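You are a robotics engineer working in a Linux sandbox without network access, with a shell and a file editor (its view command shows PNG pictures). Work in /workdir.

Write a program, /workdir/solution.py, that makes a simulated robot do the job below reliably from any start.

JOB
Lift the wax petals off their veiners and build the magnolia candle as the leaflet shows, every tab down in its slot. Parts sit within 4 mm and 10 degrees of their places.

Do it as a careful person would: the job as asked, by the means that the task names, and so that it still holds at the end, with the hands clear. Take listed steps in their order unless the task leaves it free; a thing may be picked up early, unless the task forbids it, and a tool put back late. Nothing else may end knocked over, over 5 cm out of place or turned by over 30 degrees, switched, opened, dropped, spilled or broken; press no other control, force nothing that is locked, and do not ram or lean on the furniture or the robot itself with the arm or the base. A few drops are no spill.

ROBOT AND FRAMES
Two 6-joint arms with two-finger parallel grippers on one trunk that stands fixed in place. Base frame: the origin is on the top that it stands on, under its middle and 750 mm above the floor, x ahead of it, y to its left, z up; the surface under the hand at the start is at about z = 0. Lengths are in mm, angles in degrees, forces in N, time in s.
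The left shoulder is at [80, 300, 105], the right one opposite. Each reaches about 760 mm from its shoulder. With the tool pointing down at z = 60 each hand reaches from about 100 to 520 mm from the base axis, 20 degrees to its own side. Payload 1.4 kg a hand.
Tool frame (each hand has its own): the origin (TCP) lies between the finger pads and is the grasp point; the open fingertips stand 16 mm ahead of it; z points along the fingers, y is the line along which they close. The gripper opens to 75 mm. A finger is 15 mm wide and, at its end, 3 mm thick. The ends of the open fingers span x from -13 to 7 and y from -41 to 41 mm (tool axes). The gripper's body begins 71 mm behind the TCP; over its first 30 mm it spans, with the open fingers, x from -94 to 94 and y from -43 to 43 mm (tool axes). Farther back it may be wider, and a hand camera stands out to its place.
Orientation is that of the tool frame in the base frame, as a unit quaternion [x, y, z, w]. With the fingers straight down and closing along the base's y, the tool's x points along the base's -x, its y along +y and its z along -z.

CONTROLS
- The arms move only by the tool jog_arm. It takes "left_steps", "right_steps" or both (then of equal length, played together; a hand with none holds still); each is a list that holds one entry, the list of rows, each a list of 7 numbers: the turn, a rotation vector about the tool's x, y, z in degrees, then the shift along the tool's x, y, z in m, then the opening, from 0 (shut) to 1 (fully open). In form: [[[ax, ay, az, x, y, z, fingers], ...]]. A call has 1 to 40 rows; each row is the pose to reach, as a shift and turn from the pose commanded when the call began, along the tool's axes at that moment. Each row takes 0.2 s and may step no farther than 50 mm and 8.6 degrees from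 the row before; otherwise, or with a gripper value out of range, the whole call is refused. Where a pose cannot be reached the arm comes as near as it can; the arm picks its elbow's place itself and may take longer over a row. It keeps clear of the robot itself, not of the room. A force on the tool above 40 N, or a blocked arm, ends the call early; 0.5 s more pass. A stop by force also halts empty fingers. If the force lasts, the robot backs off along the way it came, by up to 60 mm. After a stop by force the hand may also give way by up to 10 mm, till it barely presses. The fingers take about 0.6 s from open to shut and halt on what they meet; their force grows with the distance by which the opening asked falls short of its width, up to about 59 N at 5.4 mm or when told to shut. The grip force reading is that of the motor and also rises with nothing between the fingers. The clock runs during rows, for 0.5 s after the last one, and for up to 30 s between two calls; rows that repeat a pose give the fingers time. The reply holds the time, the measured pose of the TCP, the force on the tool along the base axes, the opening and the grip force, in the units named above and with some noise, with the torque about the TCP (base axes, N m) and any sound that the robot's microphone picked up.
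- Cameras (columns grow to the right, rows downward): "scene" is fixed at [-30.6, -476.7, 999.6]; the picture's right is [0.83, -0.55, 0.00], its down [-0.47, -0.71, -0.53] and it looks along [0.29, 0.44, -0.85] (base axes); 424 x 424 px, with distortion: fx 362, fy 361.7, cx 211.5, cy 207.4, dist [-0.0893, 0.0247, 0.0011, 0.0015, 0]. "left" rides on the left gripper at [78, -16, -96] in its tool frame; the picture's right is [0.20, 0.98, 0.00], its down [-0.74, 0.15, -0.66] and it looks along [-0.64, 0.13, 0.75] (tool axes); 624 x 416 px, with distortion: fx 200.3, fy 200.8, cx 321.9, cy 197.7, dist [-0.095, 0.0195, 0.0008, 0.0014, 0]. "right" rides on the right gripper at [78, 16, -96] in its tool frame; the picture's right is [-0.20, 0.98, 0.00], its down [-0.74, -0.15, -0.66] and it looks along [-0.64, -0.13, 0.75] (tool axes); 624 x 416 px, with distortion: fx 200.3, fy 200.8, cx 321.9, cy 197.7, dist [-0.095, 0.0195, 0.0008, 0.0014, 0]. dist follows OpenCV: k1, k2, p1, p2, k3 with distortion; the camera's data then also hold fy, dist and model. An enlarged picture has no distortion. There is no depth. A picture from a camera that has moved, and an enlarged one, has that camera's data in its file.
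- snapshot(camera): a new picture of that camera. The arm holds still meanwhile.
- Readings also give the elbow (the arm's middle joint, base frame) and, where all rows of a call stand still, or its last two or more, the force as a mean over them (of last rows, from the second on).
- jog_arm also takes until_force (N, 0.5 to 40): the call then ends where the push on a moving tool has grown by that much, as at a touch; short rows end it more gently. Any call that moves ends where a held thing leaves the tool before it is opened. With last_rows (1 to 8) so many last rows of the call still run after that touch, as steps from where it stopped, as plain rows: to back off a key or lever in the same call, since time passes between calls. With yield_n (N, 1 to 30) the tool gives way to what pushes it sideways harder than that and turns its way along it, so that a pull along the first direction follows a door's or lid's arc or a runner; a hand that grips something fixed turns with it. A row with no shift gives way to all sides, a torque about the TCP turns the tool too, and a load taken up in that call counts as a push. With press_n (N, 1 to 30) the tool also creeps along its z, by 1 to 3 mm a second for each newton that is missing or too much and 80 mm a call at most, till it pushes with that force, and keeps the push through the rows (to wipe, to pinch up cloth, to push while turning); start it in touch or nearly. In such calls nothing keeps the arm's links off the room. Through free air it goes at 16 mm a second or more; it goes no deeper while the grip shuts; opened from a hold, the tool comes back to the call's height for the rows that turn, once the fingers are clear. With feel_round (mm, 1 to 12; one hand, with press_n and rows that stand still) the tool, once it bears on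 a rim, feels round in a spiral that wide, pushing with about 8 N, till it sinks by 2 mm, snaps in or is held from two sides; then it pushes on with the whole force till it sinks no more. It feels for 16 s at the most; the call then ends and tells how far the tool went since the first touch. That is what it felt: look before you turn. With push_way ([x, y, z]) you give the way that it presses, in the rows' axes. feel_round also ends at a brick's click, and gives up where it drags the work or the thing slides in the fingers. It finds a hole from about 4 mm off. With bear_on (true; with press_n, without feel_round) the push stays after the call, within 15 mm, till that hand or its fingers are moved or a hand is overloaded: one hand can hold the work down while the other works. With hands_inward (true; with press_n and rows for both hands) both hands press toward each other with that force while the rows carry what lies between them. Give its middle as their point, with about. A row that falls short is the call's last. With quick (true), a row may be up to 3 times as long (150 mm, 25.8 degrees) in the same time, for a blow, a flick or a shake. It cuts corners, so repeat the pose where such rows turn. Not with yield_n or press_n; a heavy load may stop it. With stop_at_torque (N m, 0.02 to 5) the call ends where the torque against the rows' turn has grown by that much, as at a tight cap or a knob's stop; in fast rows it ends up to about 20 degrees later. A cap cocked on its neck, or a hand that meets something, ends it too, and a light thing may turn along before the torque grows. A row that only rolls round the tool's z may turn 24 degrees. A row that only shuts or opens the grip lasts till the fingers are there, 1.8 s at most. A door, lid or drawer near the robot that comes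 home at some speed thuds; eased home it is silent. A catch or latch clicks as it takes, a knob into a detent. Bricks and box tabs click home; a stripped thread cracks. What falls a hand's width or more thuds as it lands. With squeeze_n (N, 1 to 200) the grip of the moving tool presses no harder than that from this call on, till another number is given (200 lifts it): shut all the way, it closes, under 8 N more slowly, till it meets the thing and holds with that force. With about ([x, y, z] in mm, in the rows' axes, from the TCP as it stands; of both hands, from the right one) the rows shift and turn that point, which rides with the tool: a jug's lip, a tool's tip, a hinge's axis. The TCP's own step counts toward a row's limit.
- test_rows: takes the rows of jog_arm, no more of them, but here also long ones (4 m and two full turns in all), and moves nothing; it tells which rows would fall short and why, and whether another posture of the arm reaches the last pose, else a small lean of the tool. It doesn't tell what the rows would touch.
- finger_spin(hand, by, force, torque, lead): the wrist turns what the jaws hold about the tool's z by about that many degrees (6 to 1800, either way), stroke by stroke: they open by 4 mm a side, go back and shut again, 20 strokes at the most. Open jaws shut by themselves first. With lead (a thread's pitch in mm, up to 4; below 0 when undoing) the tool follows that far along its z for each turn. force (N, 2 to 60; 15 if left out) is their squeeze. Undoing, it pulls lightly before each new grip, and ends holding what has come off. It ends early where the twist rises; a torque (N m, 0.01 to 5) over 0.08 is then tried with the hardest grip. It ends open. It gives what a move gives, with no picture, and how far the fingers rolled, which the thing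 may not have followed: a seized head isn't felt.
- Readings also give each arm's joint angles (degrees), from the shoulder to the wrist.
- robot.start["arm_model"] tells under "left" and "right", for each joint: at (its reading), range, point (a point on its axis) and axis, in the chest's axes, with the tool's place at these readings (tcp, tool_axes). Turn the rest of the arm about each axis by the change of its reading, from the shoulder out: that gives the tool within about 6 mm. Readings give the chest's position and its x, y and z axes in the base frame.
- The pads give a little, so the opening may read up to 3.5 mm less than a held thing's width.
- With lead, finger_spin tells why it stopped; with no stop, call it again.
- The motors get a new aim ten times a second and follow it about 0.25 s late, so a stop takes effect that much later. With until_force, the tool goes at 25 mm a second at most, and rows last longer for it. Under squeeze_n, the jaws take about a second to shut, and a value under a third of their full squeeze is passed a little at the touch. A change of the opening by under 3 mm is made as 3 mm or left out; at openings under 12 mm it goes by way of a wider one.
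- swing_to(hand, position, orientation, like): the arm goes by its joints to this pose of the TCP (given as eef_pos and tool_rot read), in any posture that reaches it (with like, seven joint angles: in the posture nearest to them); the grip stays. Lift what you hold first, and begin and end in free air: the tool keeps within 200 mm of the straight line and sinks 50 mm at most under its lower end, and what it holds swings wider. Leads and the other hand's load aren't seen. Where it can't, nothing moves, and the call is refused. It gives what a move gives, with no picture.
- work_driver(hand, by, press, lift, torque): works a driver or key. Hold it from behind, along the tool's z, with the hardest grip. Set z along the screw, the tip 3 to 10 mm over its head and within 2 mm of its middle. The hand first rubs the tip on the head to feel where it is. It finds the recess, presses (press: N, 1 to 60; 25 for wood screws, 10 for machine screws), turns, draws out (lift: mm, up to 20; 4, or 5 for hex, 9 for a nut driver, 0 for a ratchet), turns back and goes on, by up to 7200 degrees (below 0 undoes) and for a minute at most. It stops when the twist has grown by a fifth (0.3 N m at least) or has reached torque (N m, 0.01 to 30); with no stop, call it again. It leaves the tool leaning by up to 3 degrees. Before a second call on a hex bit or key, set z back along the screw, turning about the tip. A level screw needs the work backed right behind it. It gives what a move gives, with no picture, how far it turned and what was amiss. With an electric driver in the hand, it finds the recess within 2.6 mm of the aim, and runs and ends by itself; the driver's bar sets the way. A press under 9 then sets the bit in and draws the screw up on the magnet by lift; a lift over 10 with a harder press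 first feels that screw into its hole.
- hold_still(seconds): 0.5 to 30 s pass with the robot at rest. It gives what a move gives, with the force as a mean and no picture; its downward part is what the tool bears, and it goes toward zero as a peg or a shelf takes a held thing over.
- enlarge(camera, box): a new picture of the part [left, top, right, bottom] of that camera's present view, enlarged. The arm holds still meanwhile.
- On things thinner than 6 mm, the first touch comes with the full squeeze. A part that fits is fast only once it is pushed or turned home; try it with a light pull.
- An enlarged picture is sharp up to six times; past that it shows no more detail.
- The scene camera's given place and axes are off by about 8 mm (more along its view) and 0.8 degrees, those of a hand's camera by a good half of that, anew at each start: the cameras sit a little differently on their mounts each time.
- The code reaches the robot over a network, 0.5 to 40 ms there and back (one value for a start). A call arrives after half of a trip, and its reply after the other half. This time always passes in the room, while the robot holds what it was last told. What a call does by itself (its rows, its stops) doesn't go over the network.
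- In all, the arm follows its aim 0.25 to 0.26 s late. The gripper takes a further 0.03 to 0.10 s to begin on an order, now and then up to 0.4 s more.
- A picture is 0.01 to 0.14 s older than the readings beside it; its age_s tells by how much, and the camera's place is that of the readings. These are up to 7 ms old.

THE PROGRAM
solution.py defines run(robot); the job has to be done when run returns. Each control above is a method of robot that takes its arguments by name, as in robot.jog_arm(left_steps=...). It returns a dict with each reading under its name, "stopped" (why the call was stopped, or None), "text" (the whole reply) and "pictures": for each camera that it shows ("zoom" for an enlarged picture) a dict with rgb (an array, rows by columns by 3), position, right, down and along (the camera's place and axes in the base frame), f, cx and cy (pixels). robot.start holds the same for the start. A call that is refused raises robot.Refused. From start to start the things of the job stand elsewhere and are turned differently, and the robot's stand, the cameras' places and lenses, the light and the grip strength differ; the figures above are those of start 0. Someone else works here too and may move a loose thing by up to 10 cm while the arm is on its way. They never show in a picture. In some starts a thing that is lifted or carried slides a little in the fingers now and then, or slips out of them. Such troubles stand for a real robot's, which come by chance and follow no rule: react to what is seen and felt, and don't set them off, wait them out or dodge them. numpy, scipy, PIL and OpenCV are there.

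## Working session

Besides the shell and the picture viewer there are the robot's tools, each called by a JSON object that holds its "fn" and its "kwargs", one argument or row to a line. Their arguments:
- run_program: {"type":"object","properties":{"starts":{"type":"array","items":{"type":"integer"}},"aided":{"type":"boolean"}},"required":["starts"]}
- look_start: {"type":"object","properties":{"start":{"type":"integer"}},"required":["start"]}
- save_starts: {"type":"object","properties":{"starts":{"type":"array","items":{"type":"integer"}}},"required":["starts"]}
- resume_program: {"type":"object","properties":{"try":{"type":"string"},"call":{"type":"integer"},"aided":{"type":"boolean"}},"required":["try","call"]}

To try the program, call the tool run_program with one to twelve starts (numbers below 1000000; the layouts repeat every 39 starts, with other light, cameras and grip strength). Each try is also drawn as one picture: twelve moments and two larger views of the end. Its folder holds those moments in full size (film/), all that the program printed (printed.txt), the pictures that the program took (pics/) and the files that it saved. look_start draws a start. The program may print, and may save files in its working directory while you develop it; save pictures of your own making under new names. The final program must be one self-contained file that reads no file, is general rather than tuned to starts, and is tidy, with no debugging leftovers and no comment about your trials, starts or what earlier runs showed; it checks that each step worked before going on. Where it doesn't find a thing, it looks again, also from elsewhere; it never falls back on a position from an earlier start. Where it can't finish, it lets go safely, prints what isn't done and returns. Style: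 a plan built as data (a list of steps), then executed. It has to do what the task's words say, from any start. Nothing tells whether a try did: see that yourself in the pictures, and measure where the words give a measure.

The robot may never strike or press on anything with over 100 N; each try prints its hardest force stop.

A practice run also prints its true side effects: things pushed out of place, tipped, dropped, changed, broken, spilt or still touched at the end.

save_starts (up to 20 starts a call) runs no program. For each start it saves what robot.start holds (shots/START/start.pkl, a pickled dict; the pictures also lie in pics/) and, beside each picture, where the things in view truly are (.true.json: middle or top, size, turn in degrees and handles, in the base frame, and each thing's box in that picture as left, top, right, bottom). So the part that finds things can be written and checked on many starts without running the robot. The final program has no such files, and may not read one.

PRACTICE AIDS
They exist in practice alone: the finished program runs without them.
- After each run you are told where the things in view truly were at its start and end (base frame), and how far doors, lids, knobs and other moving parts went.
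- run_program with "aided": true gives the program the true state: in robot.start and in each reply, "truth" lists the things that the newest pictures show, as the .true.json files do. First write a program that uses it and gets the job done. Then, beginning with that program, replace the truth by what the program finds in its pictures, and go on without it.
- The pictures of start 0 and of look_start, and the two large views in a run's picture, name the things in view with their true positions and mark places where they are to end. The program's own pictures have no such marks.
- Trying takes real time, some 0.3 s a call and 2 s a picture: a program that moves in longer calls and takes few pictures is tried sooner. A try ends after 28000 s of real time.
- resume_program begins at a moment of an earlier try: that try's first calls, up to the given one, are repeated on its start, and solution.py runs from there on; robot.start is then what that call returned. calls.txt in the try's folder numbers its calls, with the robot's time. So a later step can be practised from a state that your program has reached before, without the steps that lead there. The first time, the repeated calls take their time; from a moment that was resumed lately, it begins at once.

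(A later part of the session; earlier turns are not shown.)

View /workdir/v/s0_scene.png

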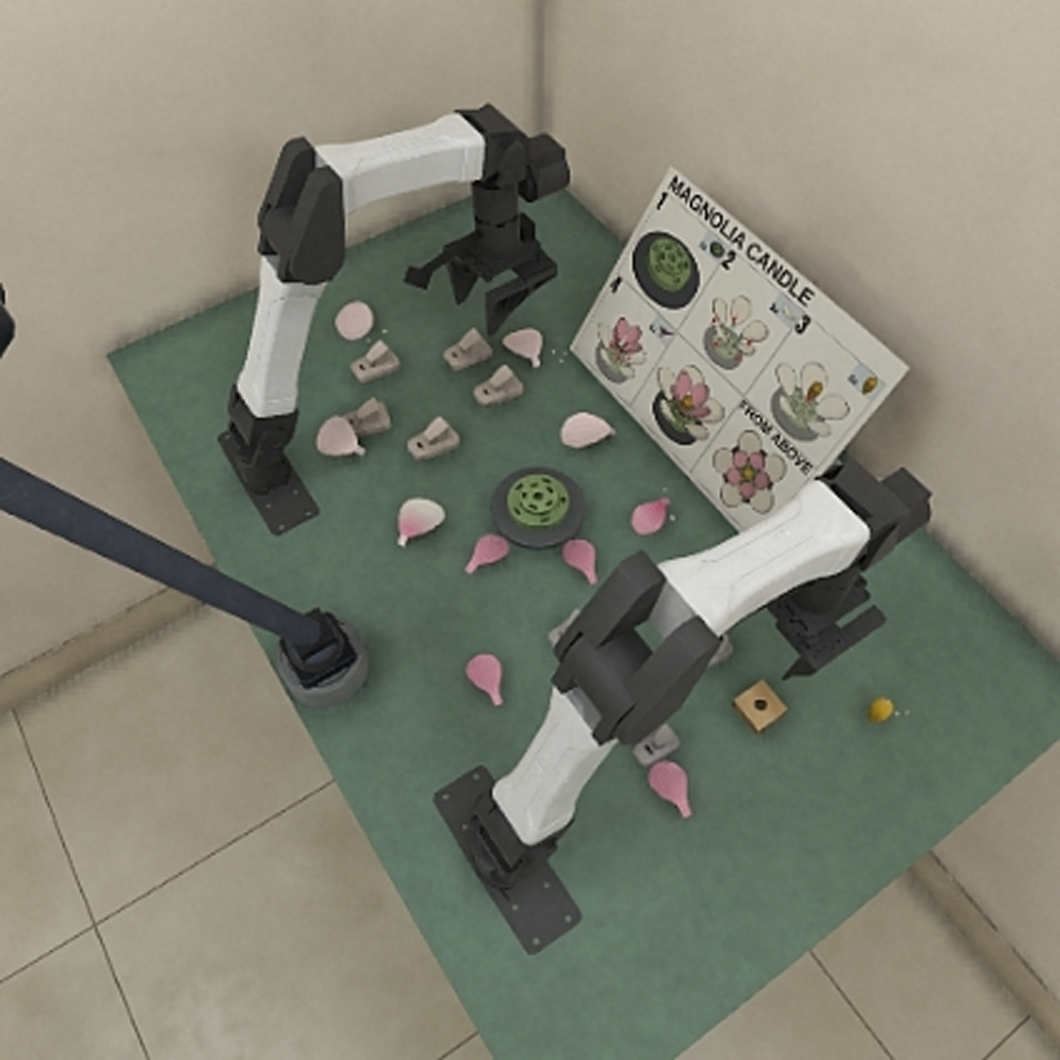

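View /workdir/v/s0_left.png

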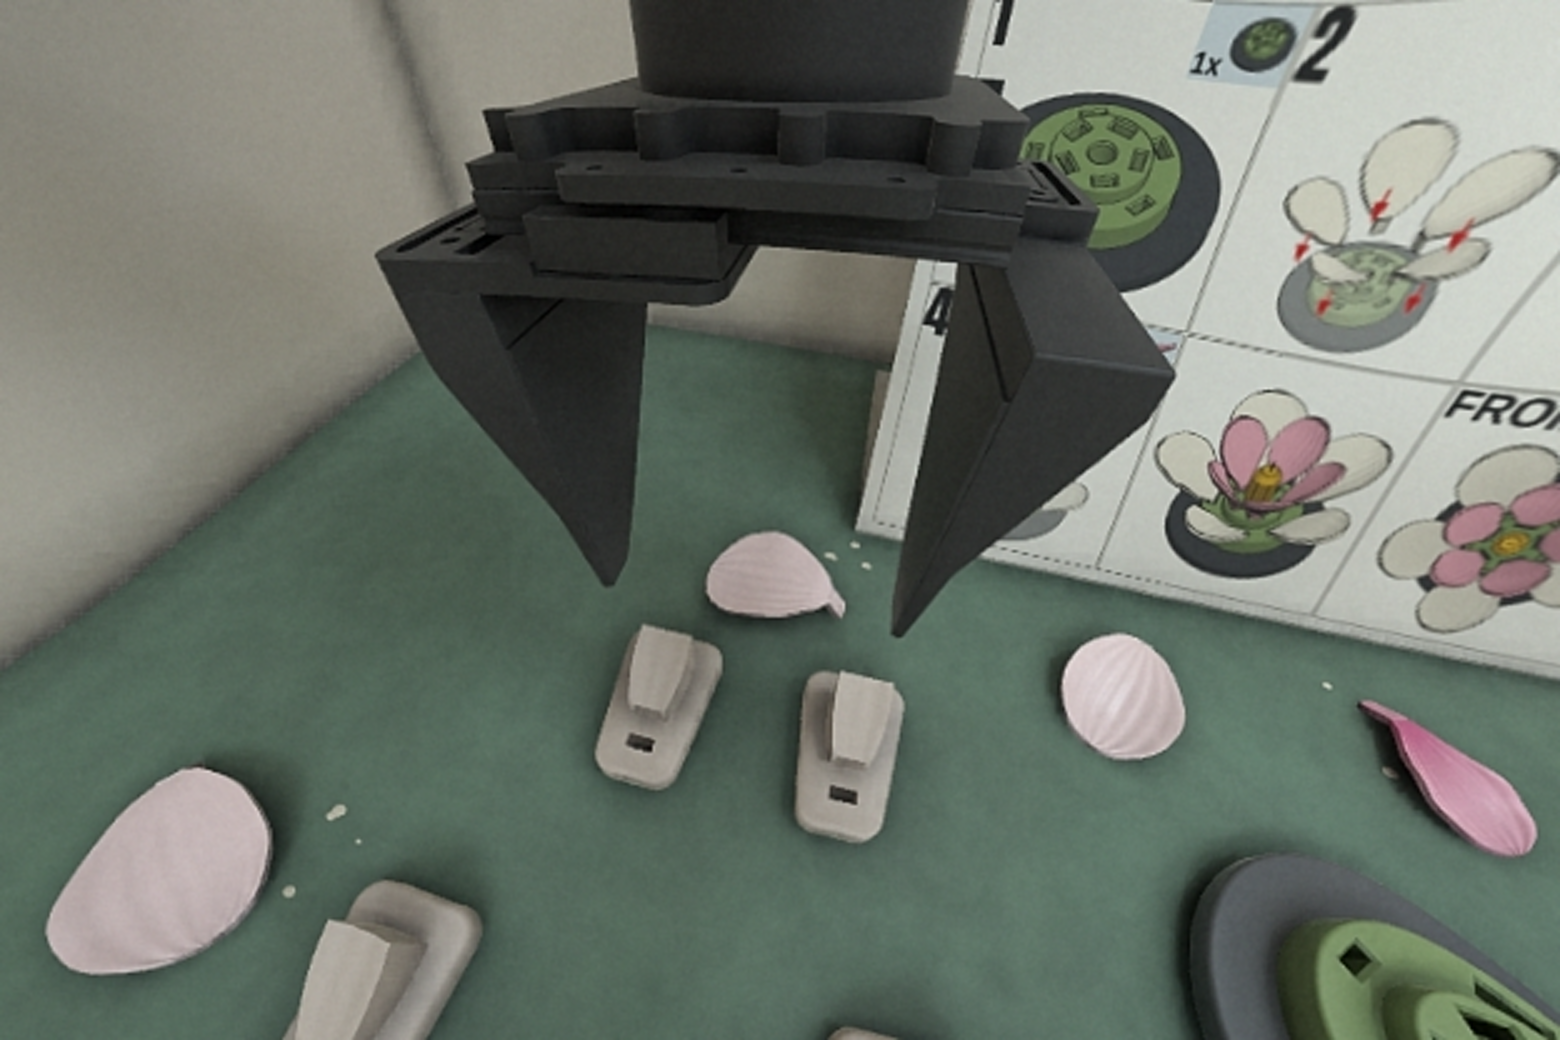

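```bash
cd /workdir; cat > solution.py <<'E'
import numpy as np, pickle
def run(robot):
    r=robot.enlarge(camera='scene', box=[225,60,370,215]); print(r['text']); print({k:v for k,v in r['pictures']['zoom'].items() if k!='rgb'}, r['pictures']['zoom']['rgb'].shape)
    r=robot.enlarge(camera='scene', box=[180,170,250,240]); print({k:v for k,v in r['pictures']['zoom'].items() if k!='rgb'}, r['pictures']['zoom']['rgb'].shape)
    r=robot.enlarge(camera='scene', box=[120,110,260,250])
    r=robot.enlarge(camera='left', box=[0,170,300,416]); print({k:v for k,v in r['pictures']['zoom'].items() if k!='rgb'}, r['pictures']['zoom']['rgb'].shape)
    r=robot.enlarge(camera='left', box=[270,150,370,220]); print({k:v for k,v in r['pictures']['zoom'].items() if k!='rgb'}, r['pictures']['zoom']['rgb'].shape)
    r=robot.enlarge(camera='left', box=[0,0,160,160])
    r=robot.enlarge(camera='right', box=[420,150,624,416])
    r=robot.snapshot(camera='right'); print(r['text']); print(r.keys())
    r=robot.jog_arm(left_steps=[[[0,0,0,0,0,-0.02,1]]]); print(r['text']); print(r.keys(), r['pictures'].keys())
    r=robot.hold_still(seconds=0.5); print(r['text']); print(r.keys())
    print(r['truth'] if 'truth' in r else None)
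    print(robot.start['truth'] if 'truth' in robot.start else None)
E
```

```text
(no output)
```

{"fn": "run_program", "kwargs": {
  "starts": [0],
  "aided": true
}}

```text
start 0: the program ran to its end; ended at 2 s after 10 calls; force stops 0; side effects: none; picture: runs/003_start0/film.png
truly, at the start (base frame, mm): large white petal middle [193.0, 114.0, 2.0], turned 24.0 degrees; large white petal middle [171.0, 290.0, 5.0], turned 96.0 degrees; large white petal middle [296.0, 485.0, 2.0], turned -126.0 degrees; large white petal middle [479.0, 293.0, 2.0], turned 84.0 degrees; large white petal middle [463.0, 111.0, 2.0], turned 150.0 degrees; small pink petal middle [456.0, -45.0, 2.0], turned -165.0 degrees; small pink petal middle [242.0, 24.0, 2.0], turned 12.0 degrees; small pink petal middle [253.0, -343.0, 2.0], turned 84.0 degrees; small pink petal middle [338.0, -51.0, 2.0], turned 81.0 degrees; small pink petal middle [153.0, -120.0, 2.0], turned 80.0 degrees; yellow candle heart middle [501.0, -409.0, 26.0], turned 30.0 degrees; peg block middle [395.0, -325.0, 8.0], turned -90.0 degrees; large casting veiner middle [399.0, 330.0, 19.0], turned 0.0 degrees; large casting veiner middle [399.0, 245.0, 19.0], turned 0.0 degrees; small casting veiner middle [392.0, -240.0, 22.0], turned 0.0 degrees; small casting veiner middle [267.0, -295.0, 22.0], turned 0.0 degrees
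truly, at the end (base frame, mm): large white petal middle [193.0, 114.0, 2.0], turned 24.0 degrees; large white petal middle [171.0, 290.0, 5.0], turned 96.0 degrees; large white petal middle [296.0, 485.0, 2.0], turned -126.0 degrees; large white petal middle [479.0, 293.0, 2.0], turned 84.0 degrees; large white petal middle [463.0, 111.0, 2.0], turned 150.0 degrees; small pink petal middle [456.0, -45.0, 2.0], turned -165.0 degrees; small pink petal middle [242.0, 24.0, 2.0], turned 12.0 degrees; small pink petal middle [253.0, -343.0, 2.0], turned 84.0 degrees; small pink petal middle [338.0, -51.0, 2.0], turned 81.0 degrees; small pink petal middle [153.0, -120.0, 2.0], turned 80.0 degrees; yellow candle heart middle [501.0, -409.0, 26.0], turned 30.0 degrees; peg block middle [395.0, -325.0, 8.0], turned -90.0 degrees; small casting veiner middle [392.0, -240.0, 22.0], turned 0.0 degrees; large casting veiner middle [399.0, 330.0, 19.0], turned 0.0 degrees; large casting veiner middle [399.0, 245.0, 19.0], turned 0.0 degrees; small casting veiner middle [267.0, -295.0, 22.0], turned 0.0 degrees
0], 'yaw': 0.0, 'tilt': 0, 'foot_top_z': [0.0, 38.0]}, {'name': 'small casting veiner', 'centre': [267.0, -295.0, 22.0], 'size': [52.0, 34.0, 45.0], 'yaw': 0.0, 'tilt': 0, 'foot_top_z': [0.0, 45.0]}]
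[{'name': 'large white petal', 'centre': [193.0, 114.0, 2.0], 'size': [60.0, 54.0, 49.0], 'yaw': 24.0, 'tilt': 39, 'foot_top_z': [-36.0, 40.0]}, {'name': 'large white petal', 'centre': [171.0, 290.0, 5.0], 'size': [60.0, 54.0, 49.0], 'yaw': 96.0, 'tilt': 43, 'foot_top_z': [-41.0, 51.0]}, {'name': 'large white petal', 'centre': [296.0, 485.0, 2.0], 'size': [60.0, 54.0, 49.0], 'yaw': -126.0, 'tilt': 39, 'foot_top_z': [-36.0, 40.0]}, {'name': 'large white petal', 'centre': [479.0, 293.0, 2.0], 'size': [60.0, 54.0, 49.0], 'yaw': 84.0, 'tilt': 39, 'foot_top_z': [-36.0, 40.0]}, {'name': 'large white petal', 'centre': [463.0, 111.0, 2.0], 'size': [60.0, 54.0, 49.0], 'yaw': 150.0, 'tilt': 39, 'foot_top_z': [-36.0, 40.0]}, {'name': 'small pink petal', 'centre': [456.0, -45.0, 2.0], 'size': [37.0, 39.0, 58.0], 'yaw': -165.0, 'tilt': 59, 'foot_top_z': [-29.0, 32.0]}, {'name': 'small pink petal', 'centre': [242.0, 24.0, 2.0], 'size': [37.0, 39.0, 58.0], 'yaw': 12.0, 'tilt': 59, 'foot_top_z': [-29.0, 32.0]}, {'name': 'small pink petal', 'centre': [253.0, -343.0, 2.0], 'size': [37.0, 39.0, 58.0], 'yaw': 84.0, 'tilt': 59, 'foot_top_z': [-29.0, 32.0]}, {'name': 'small pink petal', 'centre': [338.0, -51.0, 2.0], 'size': [37.0, 39.0, 58.0], 'yaw': 81.0, 'tilt': 59, 'foot_top_z': [-29.0, 32.0]}, {'name': 'small pink petal', 'centre': [153.0, -120.0, 2.0], 'size': [37.0, 39.0, 58.0], 'yaw': 80.0, 'tilt': 59, 'foot_top_z': [-29.0, 32.0]}, {'name': 'yellow candle heart', 'centre': [501.0, -409.0, 26.0], 'size': [21.0, 21.0, 52.0], 'yaw': 30.0, 'tilt': 0, 'foot_top_z': [0.0, 52.0]}, {'name': 'peg block', 'centre': [395.0, -325.0, 8.0], 'size': [45.0, 45.0, 16.0], 'yaw': -90.0, 'tilt': 0, 'foot_top_z': [0.0, 16.0]}, {'name': 'large casting veiner', 'centre': [399.0, 330.0, 19.0], 'size': [67.0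, 47.0, 38.0], 'yaw': 0.0, 'tilt': 0, 'foot_top_z': [0.0, 38.0]}, {'name': 'large casting veiner', 'centre': [399.0, 245.0, 19.0], 'size': [67.0, 47.0, 38.0], 'yaw': 0.0, 'tilt': 0, 'foot_top_z': [0.0, 38.0]}, {'name': 'small casting veiner', 'centre': [392.0, -240.0, 22.0], 'size': [52.0, 34.0, 45.0], 'yaw': 0.0, 'tilt': 0, 'foot_top_z': [0.0, 45.0]}, {'name': 'small casting veiner', 'centre': [267.0, -295.0, 22.0], 'size': [52.0, 34.0, 45.0], 'yaw': 0.0, 'tilt': 0, 'foot_top_z': [0.0, 45.0]}]
```

```bash
cd /workdir; ls -R runs/003_start0; cut -c1-600 runs/003_start0/printed.txt | head -120; cat runs/003_start0/calls.txt
```

```text
runs/003_start0:
calls.txt
film
film.png
pics
printed.txt
solution.py

runs/003_start0/film:
00_0s.png
01_0s.png
02_0s.png
03_0s.png
04_0s.png
05_0s.png
06_2s.png
07_2s.png
08_2s.png
09_2s.png
10_2s.png
11_2s.png

runs/003_start0/pics:
000_left.json
000_left.png
000_right.json
000_right.png
000_scene.json
000_scene.png
001_zoom.json
001_zoom.png
002_zoom.json
002_zoom.png
003_zoom.json
003_zoom.png
004_zoom.json
004_zoom.png
005_zoom.json
005_zoom.png
006_zoom.json
006_zoom.png
007_zoom.json
007_zoom.png
008_right.json
008_right.png
2.65 times; it has an f, cx and cy of its own
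{'position': array([ -30.6, -476.7,  999.6]), 'right': array([ 0.8346, -0.5508,  0.    ]), 'down': array([-0.4683, -0.7096, -0.5264]), 'along': array([ 0.2899,  0.4394, -0.8502]), 'f': 960.0, 'cx': -22.4, 'cy': 403.6, 'age_s': 0.08} (424, 424, 3)
{'position': array([ -30.6, -476.7,  999.6]), 'right': array([ 0.8346, -0.5508,  0.    ]), 'down': array([-0.4683, -0.7096, -0.5264]), 'along': array([ 0.2899,  0.4394, -0.8502]), 'f': 2186.9, 'cx': 190.9, 'cy': 226.6, 'age_s': 0.1} (424, 424, 3)
{'position': array([319.6, 278.1, 223.3]), 'right': array([-0.2054,  0.9786, -0.011 ]), 'down': array([0.7396, 0.1625, 0.6532]), 'along': array([ 0.641 ,  0.126 , -0.7571]), 'f': 298.8, 'cx': 557.2, 'cy': 46.9, 'age_s': 0.049} (414, 624, 3)
{'position': array([319.6, 278.1, 223.3]), 'right': array([-0.2053,  0.9786, -0.0111]), 'down': array([0.7396, 0.1625, 0.6532]), 'along': array([ 0.641 ,  0.126 , -0.7571]), 'f': 1173.7, 'cx': 323.6, 'cy': 282.5, 'age_s': 0.046} (414, 624, 3)
taken
dict_keys(['stopped', 'text', 'taken', 'truth', 'pictures'])
time_s: 0.9
left_eef_pos: [400.8, 293.4, 144.7]
left_tool_rot: [-0.002, 1.0, -0.007, 0.009]
left_wrist_force: [-3.2, 0.9, -1.4]
left_moment: [0.0, -0.06, -0.01]
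left_gripper_width: 75.0
left_gripper_force: 0.0
left_joint angles: [0.6, 25.0, 0.0, 69.3, 84.7, 89.2, 0.8]
left_elbow: [192.0, 298.9, 344.2]
right_eef_pos: [396.6, -294.0, 126.0]
right_tool_rot: [0.001, 1.0, 0.005, -0.005]
right_wrist_force: [-0.8, -0.8, -0.2]
right_moment: [-0.03, -0.01, 0.0]
right_gripper_width: 75.0
right_gripper_force: 0.0
right_joint angles: [0.6, 25.1, 0.0, 73.8, 81.7, 89.4, 0.7]
right_elbow: [191.8, -299.1, 344.0]
left joints allow a turn about the tool's z of: [120.0, -120.0]
chest position: [0.0, -0.1, 105.0]
chest axes: [[1.0, 0.0, 0.0], [0.0, 1.0, 0.0], [0.0, 0.0, 1.0]]
dict_keys(['stopped', 'text', 'time_s', 'left_eef_pos', 'left_tool_rot', 'left_wrist_force', 'left_moment', 'left_gripper_width', 'left_gripper_force', 'left_joint angles', 'left_elbow', 'right_eef_pos', 'right_tool_rot', 'right_wrist_force', 'right_moment', 'right_gripper_width', 'right_gripper_force', 'right_joint angles', 'right_elbow', "left joints allow a turn about the tool's z of", 'chest position', 'chest axes', 'truth', 'pictures']) dict_keys([])
time_s: 1.9
left_eef_pos: [396.5, 293.4, 145.6]
left_tool_rot: [-0.002, 1.0, -0.007, 0.001]
left_wrist_force: [-3.6, -0.8, -1.9]
left_mean force: [-3.5, 0.06, -2.02]
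left_moment: [-0.02, 0.0, 0.02]
left_gripper_width: 75.0
left_gripper_force: 0.1
left_joint angles: [0.6, 25.0, 0.0, 69.2, 85.7, 89.2, 0.8]
left_elbow: [192.0, 298.9, 344.2]
right_eef_pos: [396.6, -294.0, 126.0]
right_tool_rot: [0.001, 1.0, 0.005, -0.005]
right_wrist_force: [1.1, -0.1, 0.4]
right_mean force: [0.12, 0.26, 0.35]
right_moment: [0.02, 0.0, 0.01]
right_gripper_width: 75.0
right_gripper_force: 0.1
right_joint angles: [0.6, 25.1, 0.0, 73.8, 81.7, 89.4, 0.7]
right_elbow: [191.8, -299.1, 344.0]
chest position: [0.0, -0.1, 105.0]
chest axes: [[1.0, 0.0, 0.0], [0.0, 1.0, 0.0], [0.0, 0.0, 1.0]]
dict_keys(['stopped', 'text', 'time_s', 'left_eef_pos', 'left_tool_rot', 'left_wrist_force', 'left_mean force', 'left_moment', 'left_gripper_width', 'left_gripper_force', 'left_joint angles', 'left_elbow', 'right_eef_pos', 'right_tool_rot', 'right_wrist_force', 'right_mean force', 'right_moment', 'right_gripper_width', 'right_gripper_force', 'right_joint angles', 'right_elbow', 'chest position', 'chest axes', 'truth', 'pictures'])
[{'name': 'large white petal', 'centre': [193.0, 114.0, 2.0], 'size': [60.0, 54.0, 49.0], 'yaw': 24.0, 'tilt': 39, 'foot_top_z': [-36.0, 40.0]}, {'name': 'large white petal', 'centre': [171.0, 290.0, 5.0], 'size': [60.0, 54.0, 49.0], 'yaw': 96.0, 'tilt': 43, 'foot_top_z': [-41.0, 51.0]}, {'name': 'large white petal', 'centre': [296.0, 485.0, 2.0], 'size': [60.0, 54.0, 49.0], 'yaw': -126.0, 'tilt': 39, 'foot_top_z': [-36.0, 40.0]}, {'name': 'large white petal', 'centre': [479.0, 293.0, 2.0], 'size': [60.0, 54.0, 49.0], 'yaw': 84.0, 'tilt': 39, 'foot_top_z': [-36.0, 40.0]}, {'name': 'large white
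[{'name': 'large white petal', 'centre': [193.0, 114.0, 2.0], 'size': [60.0, 54.0, 49.0], 'yaw': 24.0, 'tilt': 39, 'foot_top_z': [-36.0, 40.0]}, {'name': 'large white petal', 'centre': [171.0, 290.0, 5.0], 'size': [60.0, 54.0, 49.0], 'yaw': 96.0, 'tilt': 43, 'foot_top_z': [-41.0, 51.0]}, {'name': 'large white petal', 'centre': [296.0, 485.0, 2.0], 'size': [60.0, 54.0, 49.0], 'yaw': -126.0, 'tilt': 39, 'foot_top_z': [-36.0, 40.0]}, {'name': 'large white petal', 'centre': [479.0, 293.0, 2.0], 'size': [60.0, 54.0, 49.0], 'yaw': 84.0, 'tilt': 39, 'foot_top_z': [-36.0, 40.0]}, {'name': 'large white
1 0.0 s enlarge
2 0.1 s enlarge
3 0.1 s enlarge
4 0.1 s enlarge
5 0.1 s enlarge
6 0.1 s enlarge
7 0.2 s enlarge
8 0.2 s snapshot
9 0.9 s jog_arm
10 1.9 s hold_still
```

View /workdir/runs/003_start0/film.png

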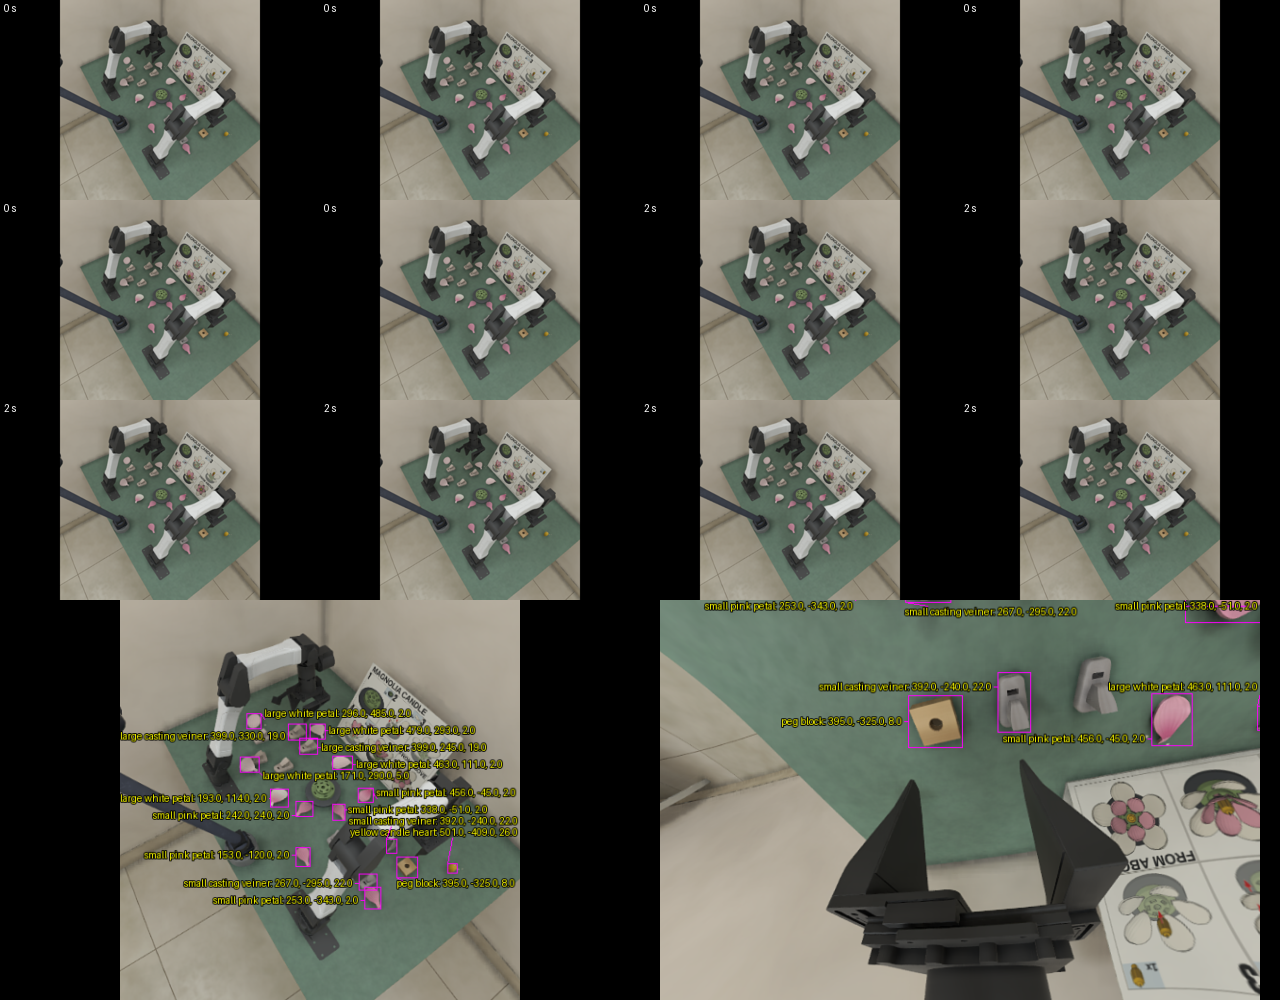

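```bash
cd /workdir; cat > mont.py <<'E'
import sys,cv2,numpy as np
def montage(ims,cols,scale=1.0,labels=None):
    ims=[cv2.resize(i,None,fx=scale,fy=scale,interpolation=cv2.INTER_CUBIC if scale>1 else cv2.INTER_AREA) if scale!=1 else i.copy() for i in ims]
    h=max(i.shape[0] for i in ims); w=max(i.shape[1] for i in ims)
    rows=(len(ims)+cols-1)//cols
    out=np.zeros((rows*h,cols*w,3),np.uint8)
    for k,i in enumerate(ims):
        if labels: cv2.putText(i,str(labels[k]),(4,16),0,0.5,(0,255,255),1)
        out[(k//cols)*h:(k//cols)*h+i.shape[0],(k%cols)*w:(k%cols)*w+i.shape[1]]=i
    return out
if __name__=='__main__':
    out,cols,scale=sys.argv[1],int(sys.argv[2]),float(sys.argv[3])
    fs=sys.argv[4:]
    ims=[]
    for f in fs:
        i=cv2.imread(f)
        if i.shape[1]==624: i=np.ascontiguousarray(i[::-1,::-1])
        ims.append(i)
    cv2.imwrite(out,montage(ims,cols,scale,[f.split('/')[-1][:-4] for f in fs]))
E
P=runs/003_start0/pics; python3 mont.py v/a.png 2 1.8 $P/001_zoom.png $P/002_zoom.png;  python3 mont.py v/b.png 2 1.2 $P/004_zoom.png $P/005_zoom.png $P/006_zoom.png $P/007_zoom.png
```

```text
(no output)
```

View /workdir/v/a.png

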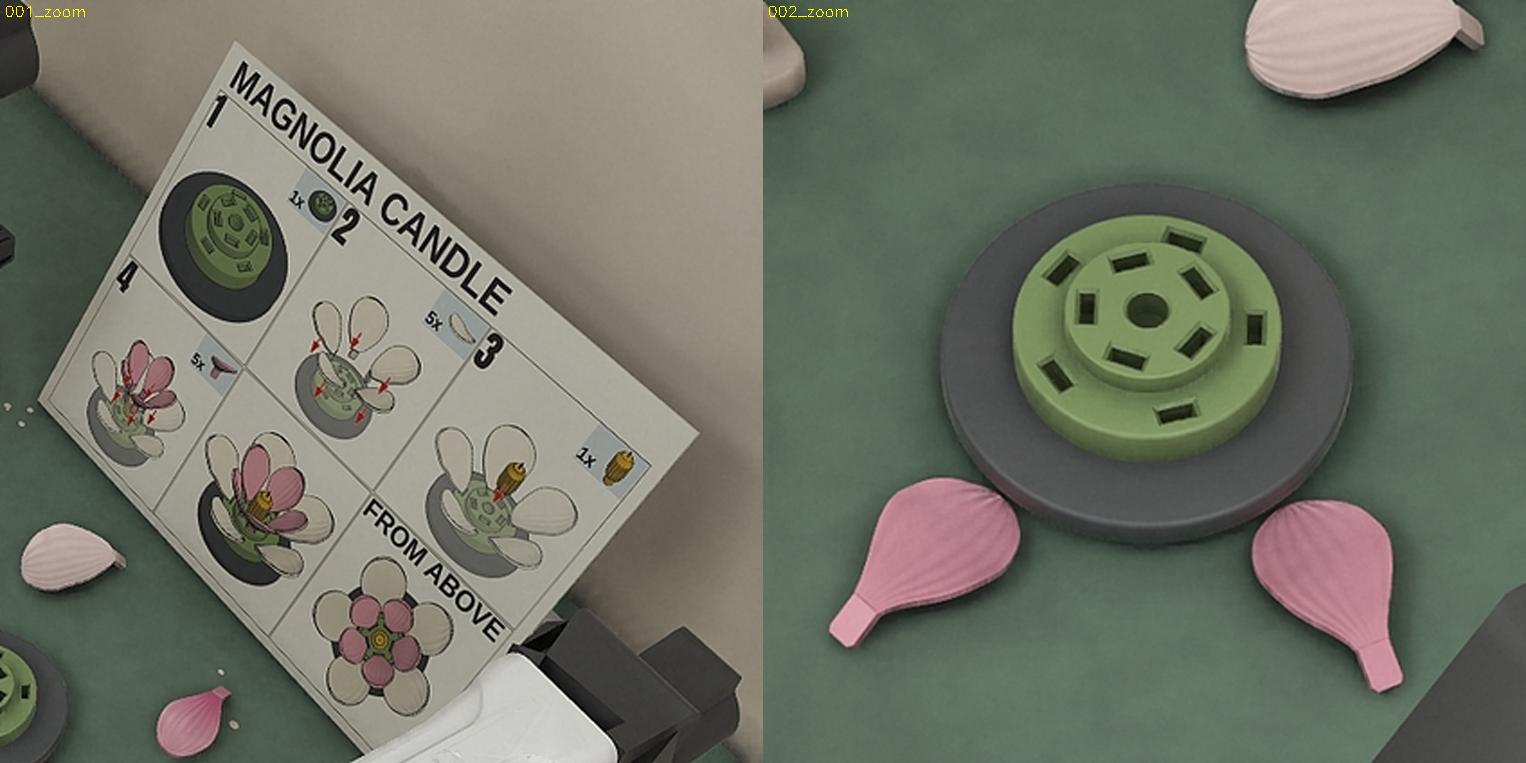

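View /workdir/v/b.png

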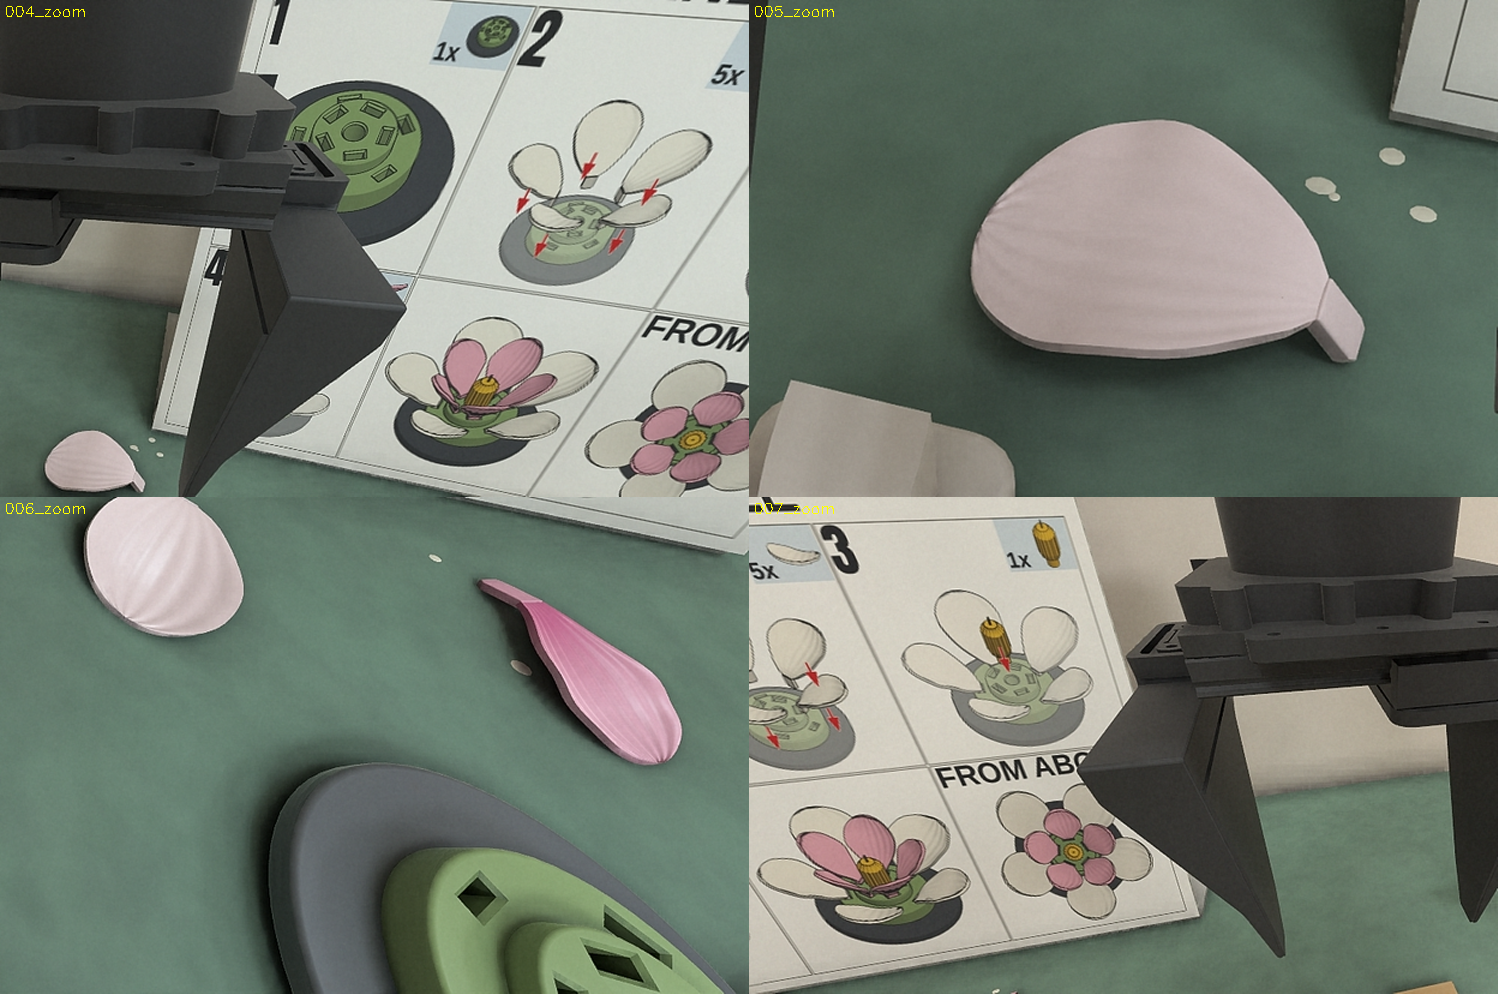

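```bash
cd /workdir; python3 -c "
import pickle,cv2,numpy as np
from mont import montage
for g in range(2):
  ims=[];lab=[]
  for s in list(range(2,20))[g*9:g*9+9]:
    d=pickle.load(open(f'shots/{s}/start.pkl','rb'))
    ims.append(np.ascontiguousarray(d['pictures']['scene']['rgb'][50:370,40:410,::-1])); lab.append(s)
  cv2.imwrite(f'v/m{g}.png',montage(ims,3,1.5,lab))
for s in range(20):
    d=pickle.load(open(f'shots/{s}/start.pkl','rb')); p=d['pictures']
    print(s,p['scene']['position'],p['scene']['along'],p['scene']['f'],p['scene']['rgb'].shape,p['left']['f'],p['left']['cx'],p['left']['cy'],p['left']['rgb'].shape,d['left_eef_pos'],d['chest position'])
"
```

```text
0 [ -30.6 -476.7  999.6] [ 0.2899  0.4394 -0.8502] 362.0 (424, 424, 3) 200.3 321.9 197.7 (416, 624, 3) [397.8, 293.9, 127.0] [0.0, -0.1, 105.0]
1 [-191.  -517.2  903.4] [ 0.4065  0.5061 -0.7607] 321.4 (424, 424, 3) 200.3 321.9 197.7 (416, 624, 3) [397.5, 294.4, 117.3] [0.1, -0.0, 104.9]
2 [-212.3 -699.3 1120.7] [ 0.3299  0.5847 -0.7412] 524.8 (424, 424, 3) 200.3 321.9 197.7 (416, 624, 3) [397.2, 294.4, 117.9] [0.0, -0.0, 105.0]
3 [  69.5   37.9 1093.9] [ 0.1143 -0.1118 -0.9871] 370.6 (424, 424, 3) 200.3 321.9 197.7 (416, 624, 3) [397.6, 294.2, 118.0] [0.1, 0.0, 105.0]
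4 [-111.  -347.1 1383.9] [ 0.2425  0.3449 -0.9068] 456.0 (424, 424, 3) 200.3 321.9 197.7 (416, 624, 3) [396.8, 294.6, 117.0] [0.1, 0.3, 104.9]
5 [-107.4  275.8  894.5] [ 0.4727 -0.3728 -0.7985] 364.7 (424, 424, 3) 200.3 321.9 197.7 (416, 624, 3) [397.9, 294.3, 117.7] [0.3, -0.0, 105.0]
6 [-172.  -620.4  818.1] [ 0.4729  0.5918 -0.6527] 326.5 (424, 424, 3) 200.3 321.9 197.7 (416, 624, 3) [398.2, 294.1, 117.4] [0.0, 0.1, 105.0]
7 [  17.8 -992.8  669.9] [ 0.2402  0.7751 -0.5845] 324.8 (424, 424, 3) 200.3 321.9 197.7 (416, 624, 3) [397.0, 294.3, 121.9] [0.1, -0.0, 105.0]
8 [ -98.7   -7.4 1045.7] [ 0.3565 -0.2003 -0.9126] 306.9 (424, 424, 3) 200.3 321.9 197.7 (416, 624, 3) [397.6, 293.7, 117.4] [0.0, 0.1, 105.0]
9 [-152.5 -283.4  915.1] [ 0.4127  0.4399 -0.7976] 391.3 (424, 424, 3) 200.3 321.9 197.7 (416, 624, 3) [198.5, 626.6, 111.1] [-0.0, 0.0, 104.9]
10 [ -24.8  423.1 1089.1] [ 0.2148 -0.1038 -0.9711] 333.4 (424, 424, 3) 200.3 321.9 197.7 (416, 624, 3) [396.8, 293.9, 117.7] [-0.0, -0.2, 104.9]
11 [-118.9  116.2 1438.7] [ 0.2378 -0.1109 -0.965 ] 524.8 (424, 424, 3) 200.3 321.9 197.7 (416, 624, 3) [397.2, 294.1, 116.8] [0.1, -0.1, 105.0]
12 [-224.7 -460.2  855.9] [ 0.4589  0.4102 -0.7881] 347.1 (424, 424, 3) 200.3 321.9 197.7 (416, 624, 3) [397.0, 293.8, 117.7] [-0.0, 0.1, 105.0]
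13 [ -90.9 -603.4  685.1] [ 0.348   0.7191 -0.6015] 360.5 (424, 424, 3) 200.3 321.9 197.7 (416, 624, 3) [397.1, 293.8, 117.8] [-0.0, 0.1, 104.9]
14 [-130.3 -548.3  870.2] [ 0.4044  0.554  -0.7277] 402.7 (424, 424, 3) 200.3 321.9 197.7 (416, 624, 3) [397.5, 294.1, 117.6] [0.1, -0.0, 105.0]
15 [-226.9 -445.1  928.5] [ 0.4976  0.4118 -0.7634] 365.8 (424, 424, 3) 200.3 321.9 197.7 (416, 624, 3) [397.5, 293.9, 111.9] [0.1, 0.1, 104.9]
16 [-251.9 -822.7 1515.4] [ 0.2997  0.5164 -0.8022] 524.8 (424, 424, 3) 200.3 321.9 197.7 (416, 624, 3) [396.7, 294.1, 117.4] [-0.0, 0.1, 105.0]
17 [-1069.2 -1513.5  1019.6] [ 0.6163  0.6727 -0.4095] 524.8 (424, 424, 3) 200.3 321.9 197.7 (416, 624, 3) [397.6, 293.0, 116.8] [0.0, 0.1, 105.0]
18 [ -59.1  -54.5 1018.1] [ 0.292   0.1319 -0.9473] 366.9 (424, 424, 3) 200.3 321.9 197.7 (416, 624, 3) [396.3, 294.3, 122.7] [-0.1, -0.1, 104.9]
19 [ -62.5 -237.8 1058.7] [ 0.331   0.1126 -0.9369] 357.1 (424, 424, 3) 200.3 321.9 197.7 (416, 624, 3) [397.2, 293.8, 117.0] [-0.0, -0.1, 105.0]
```

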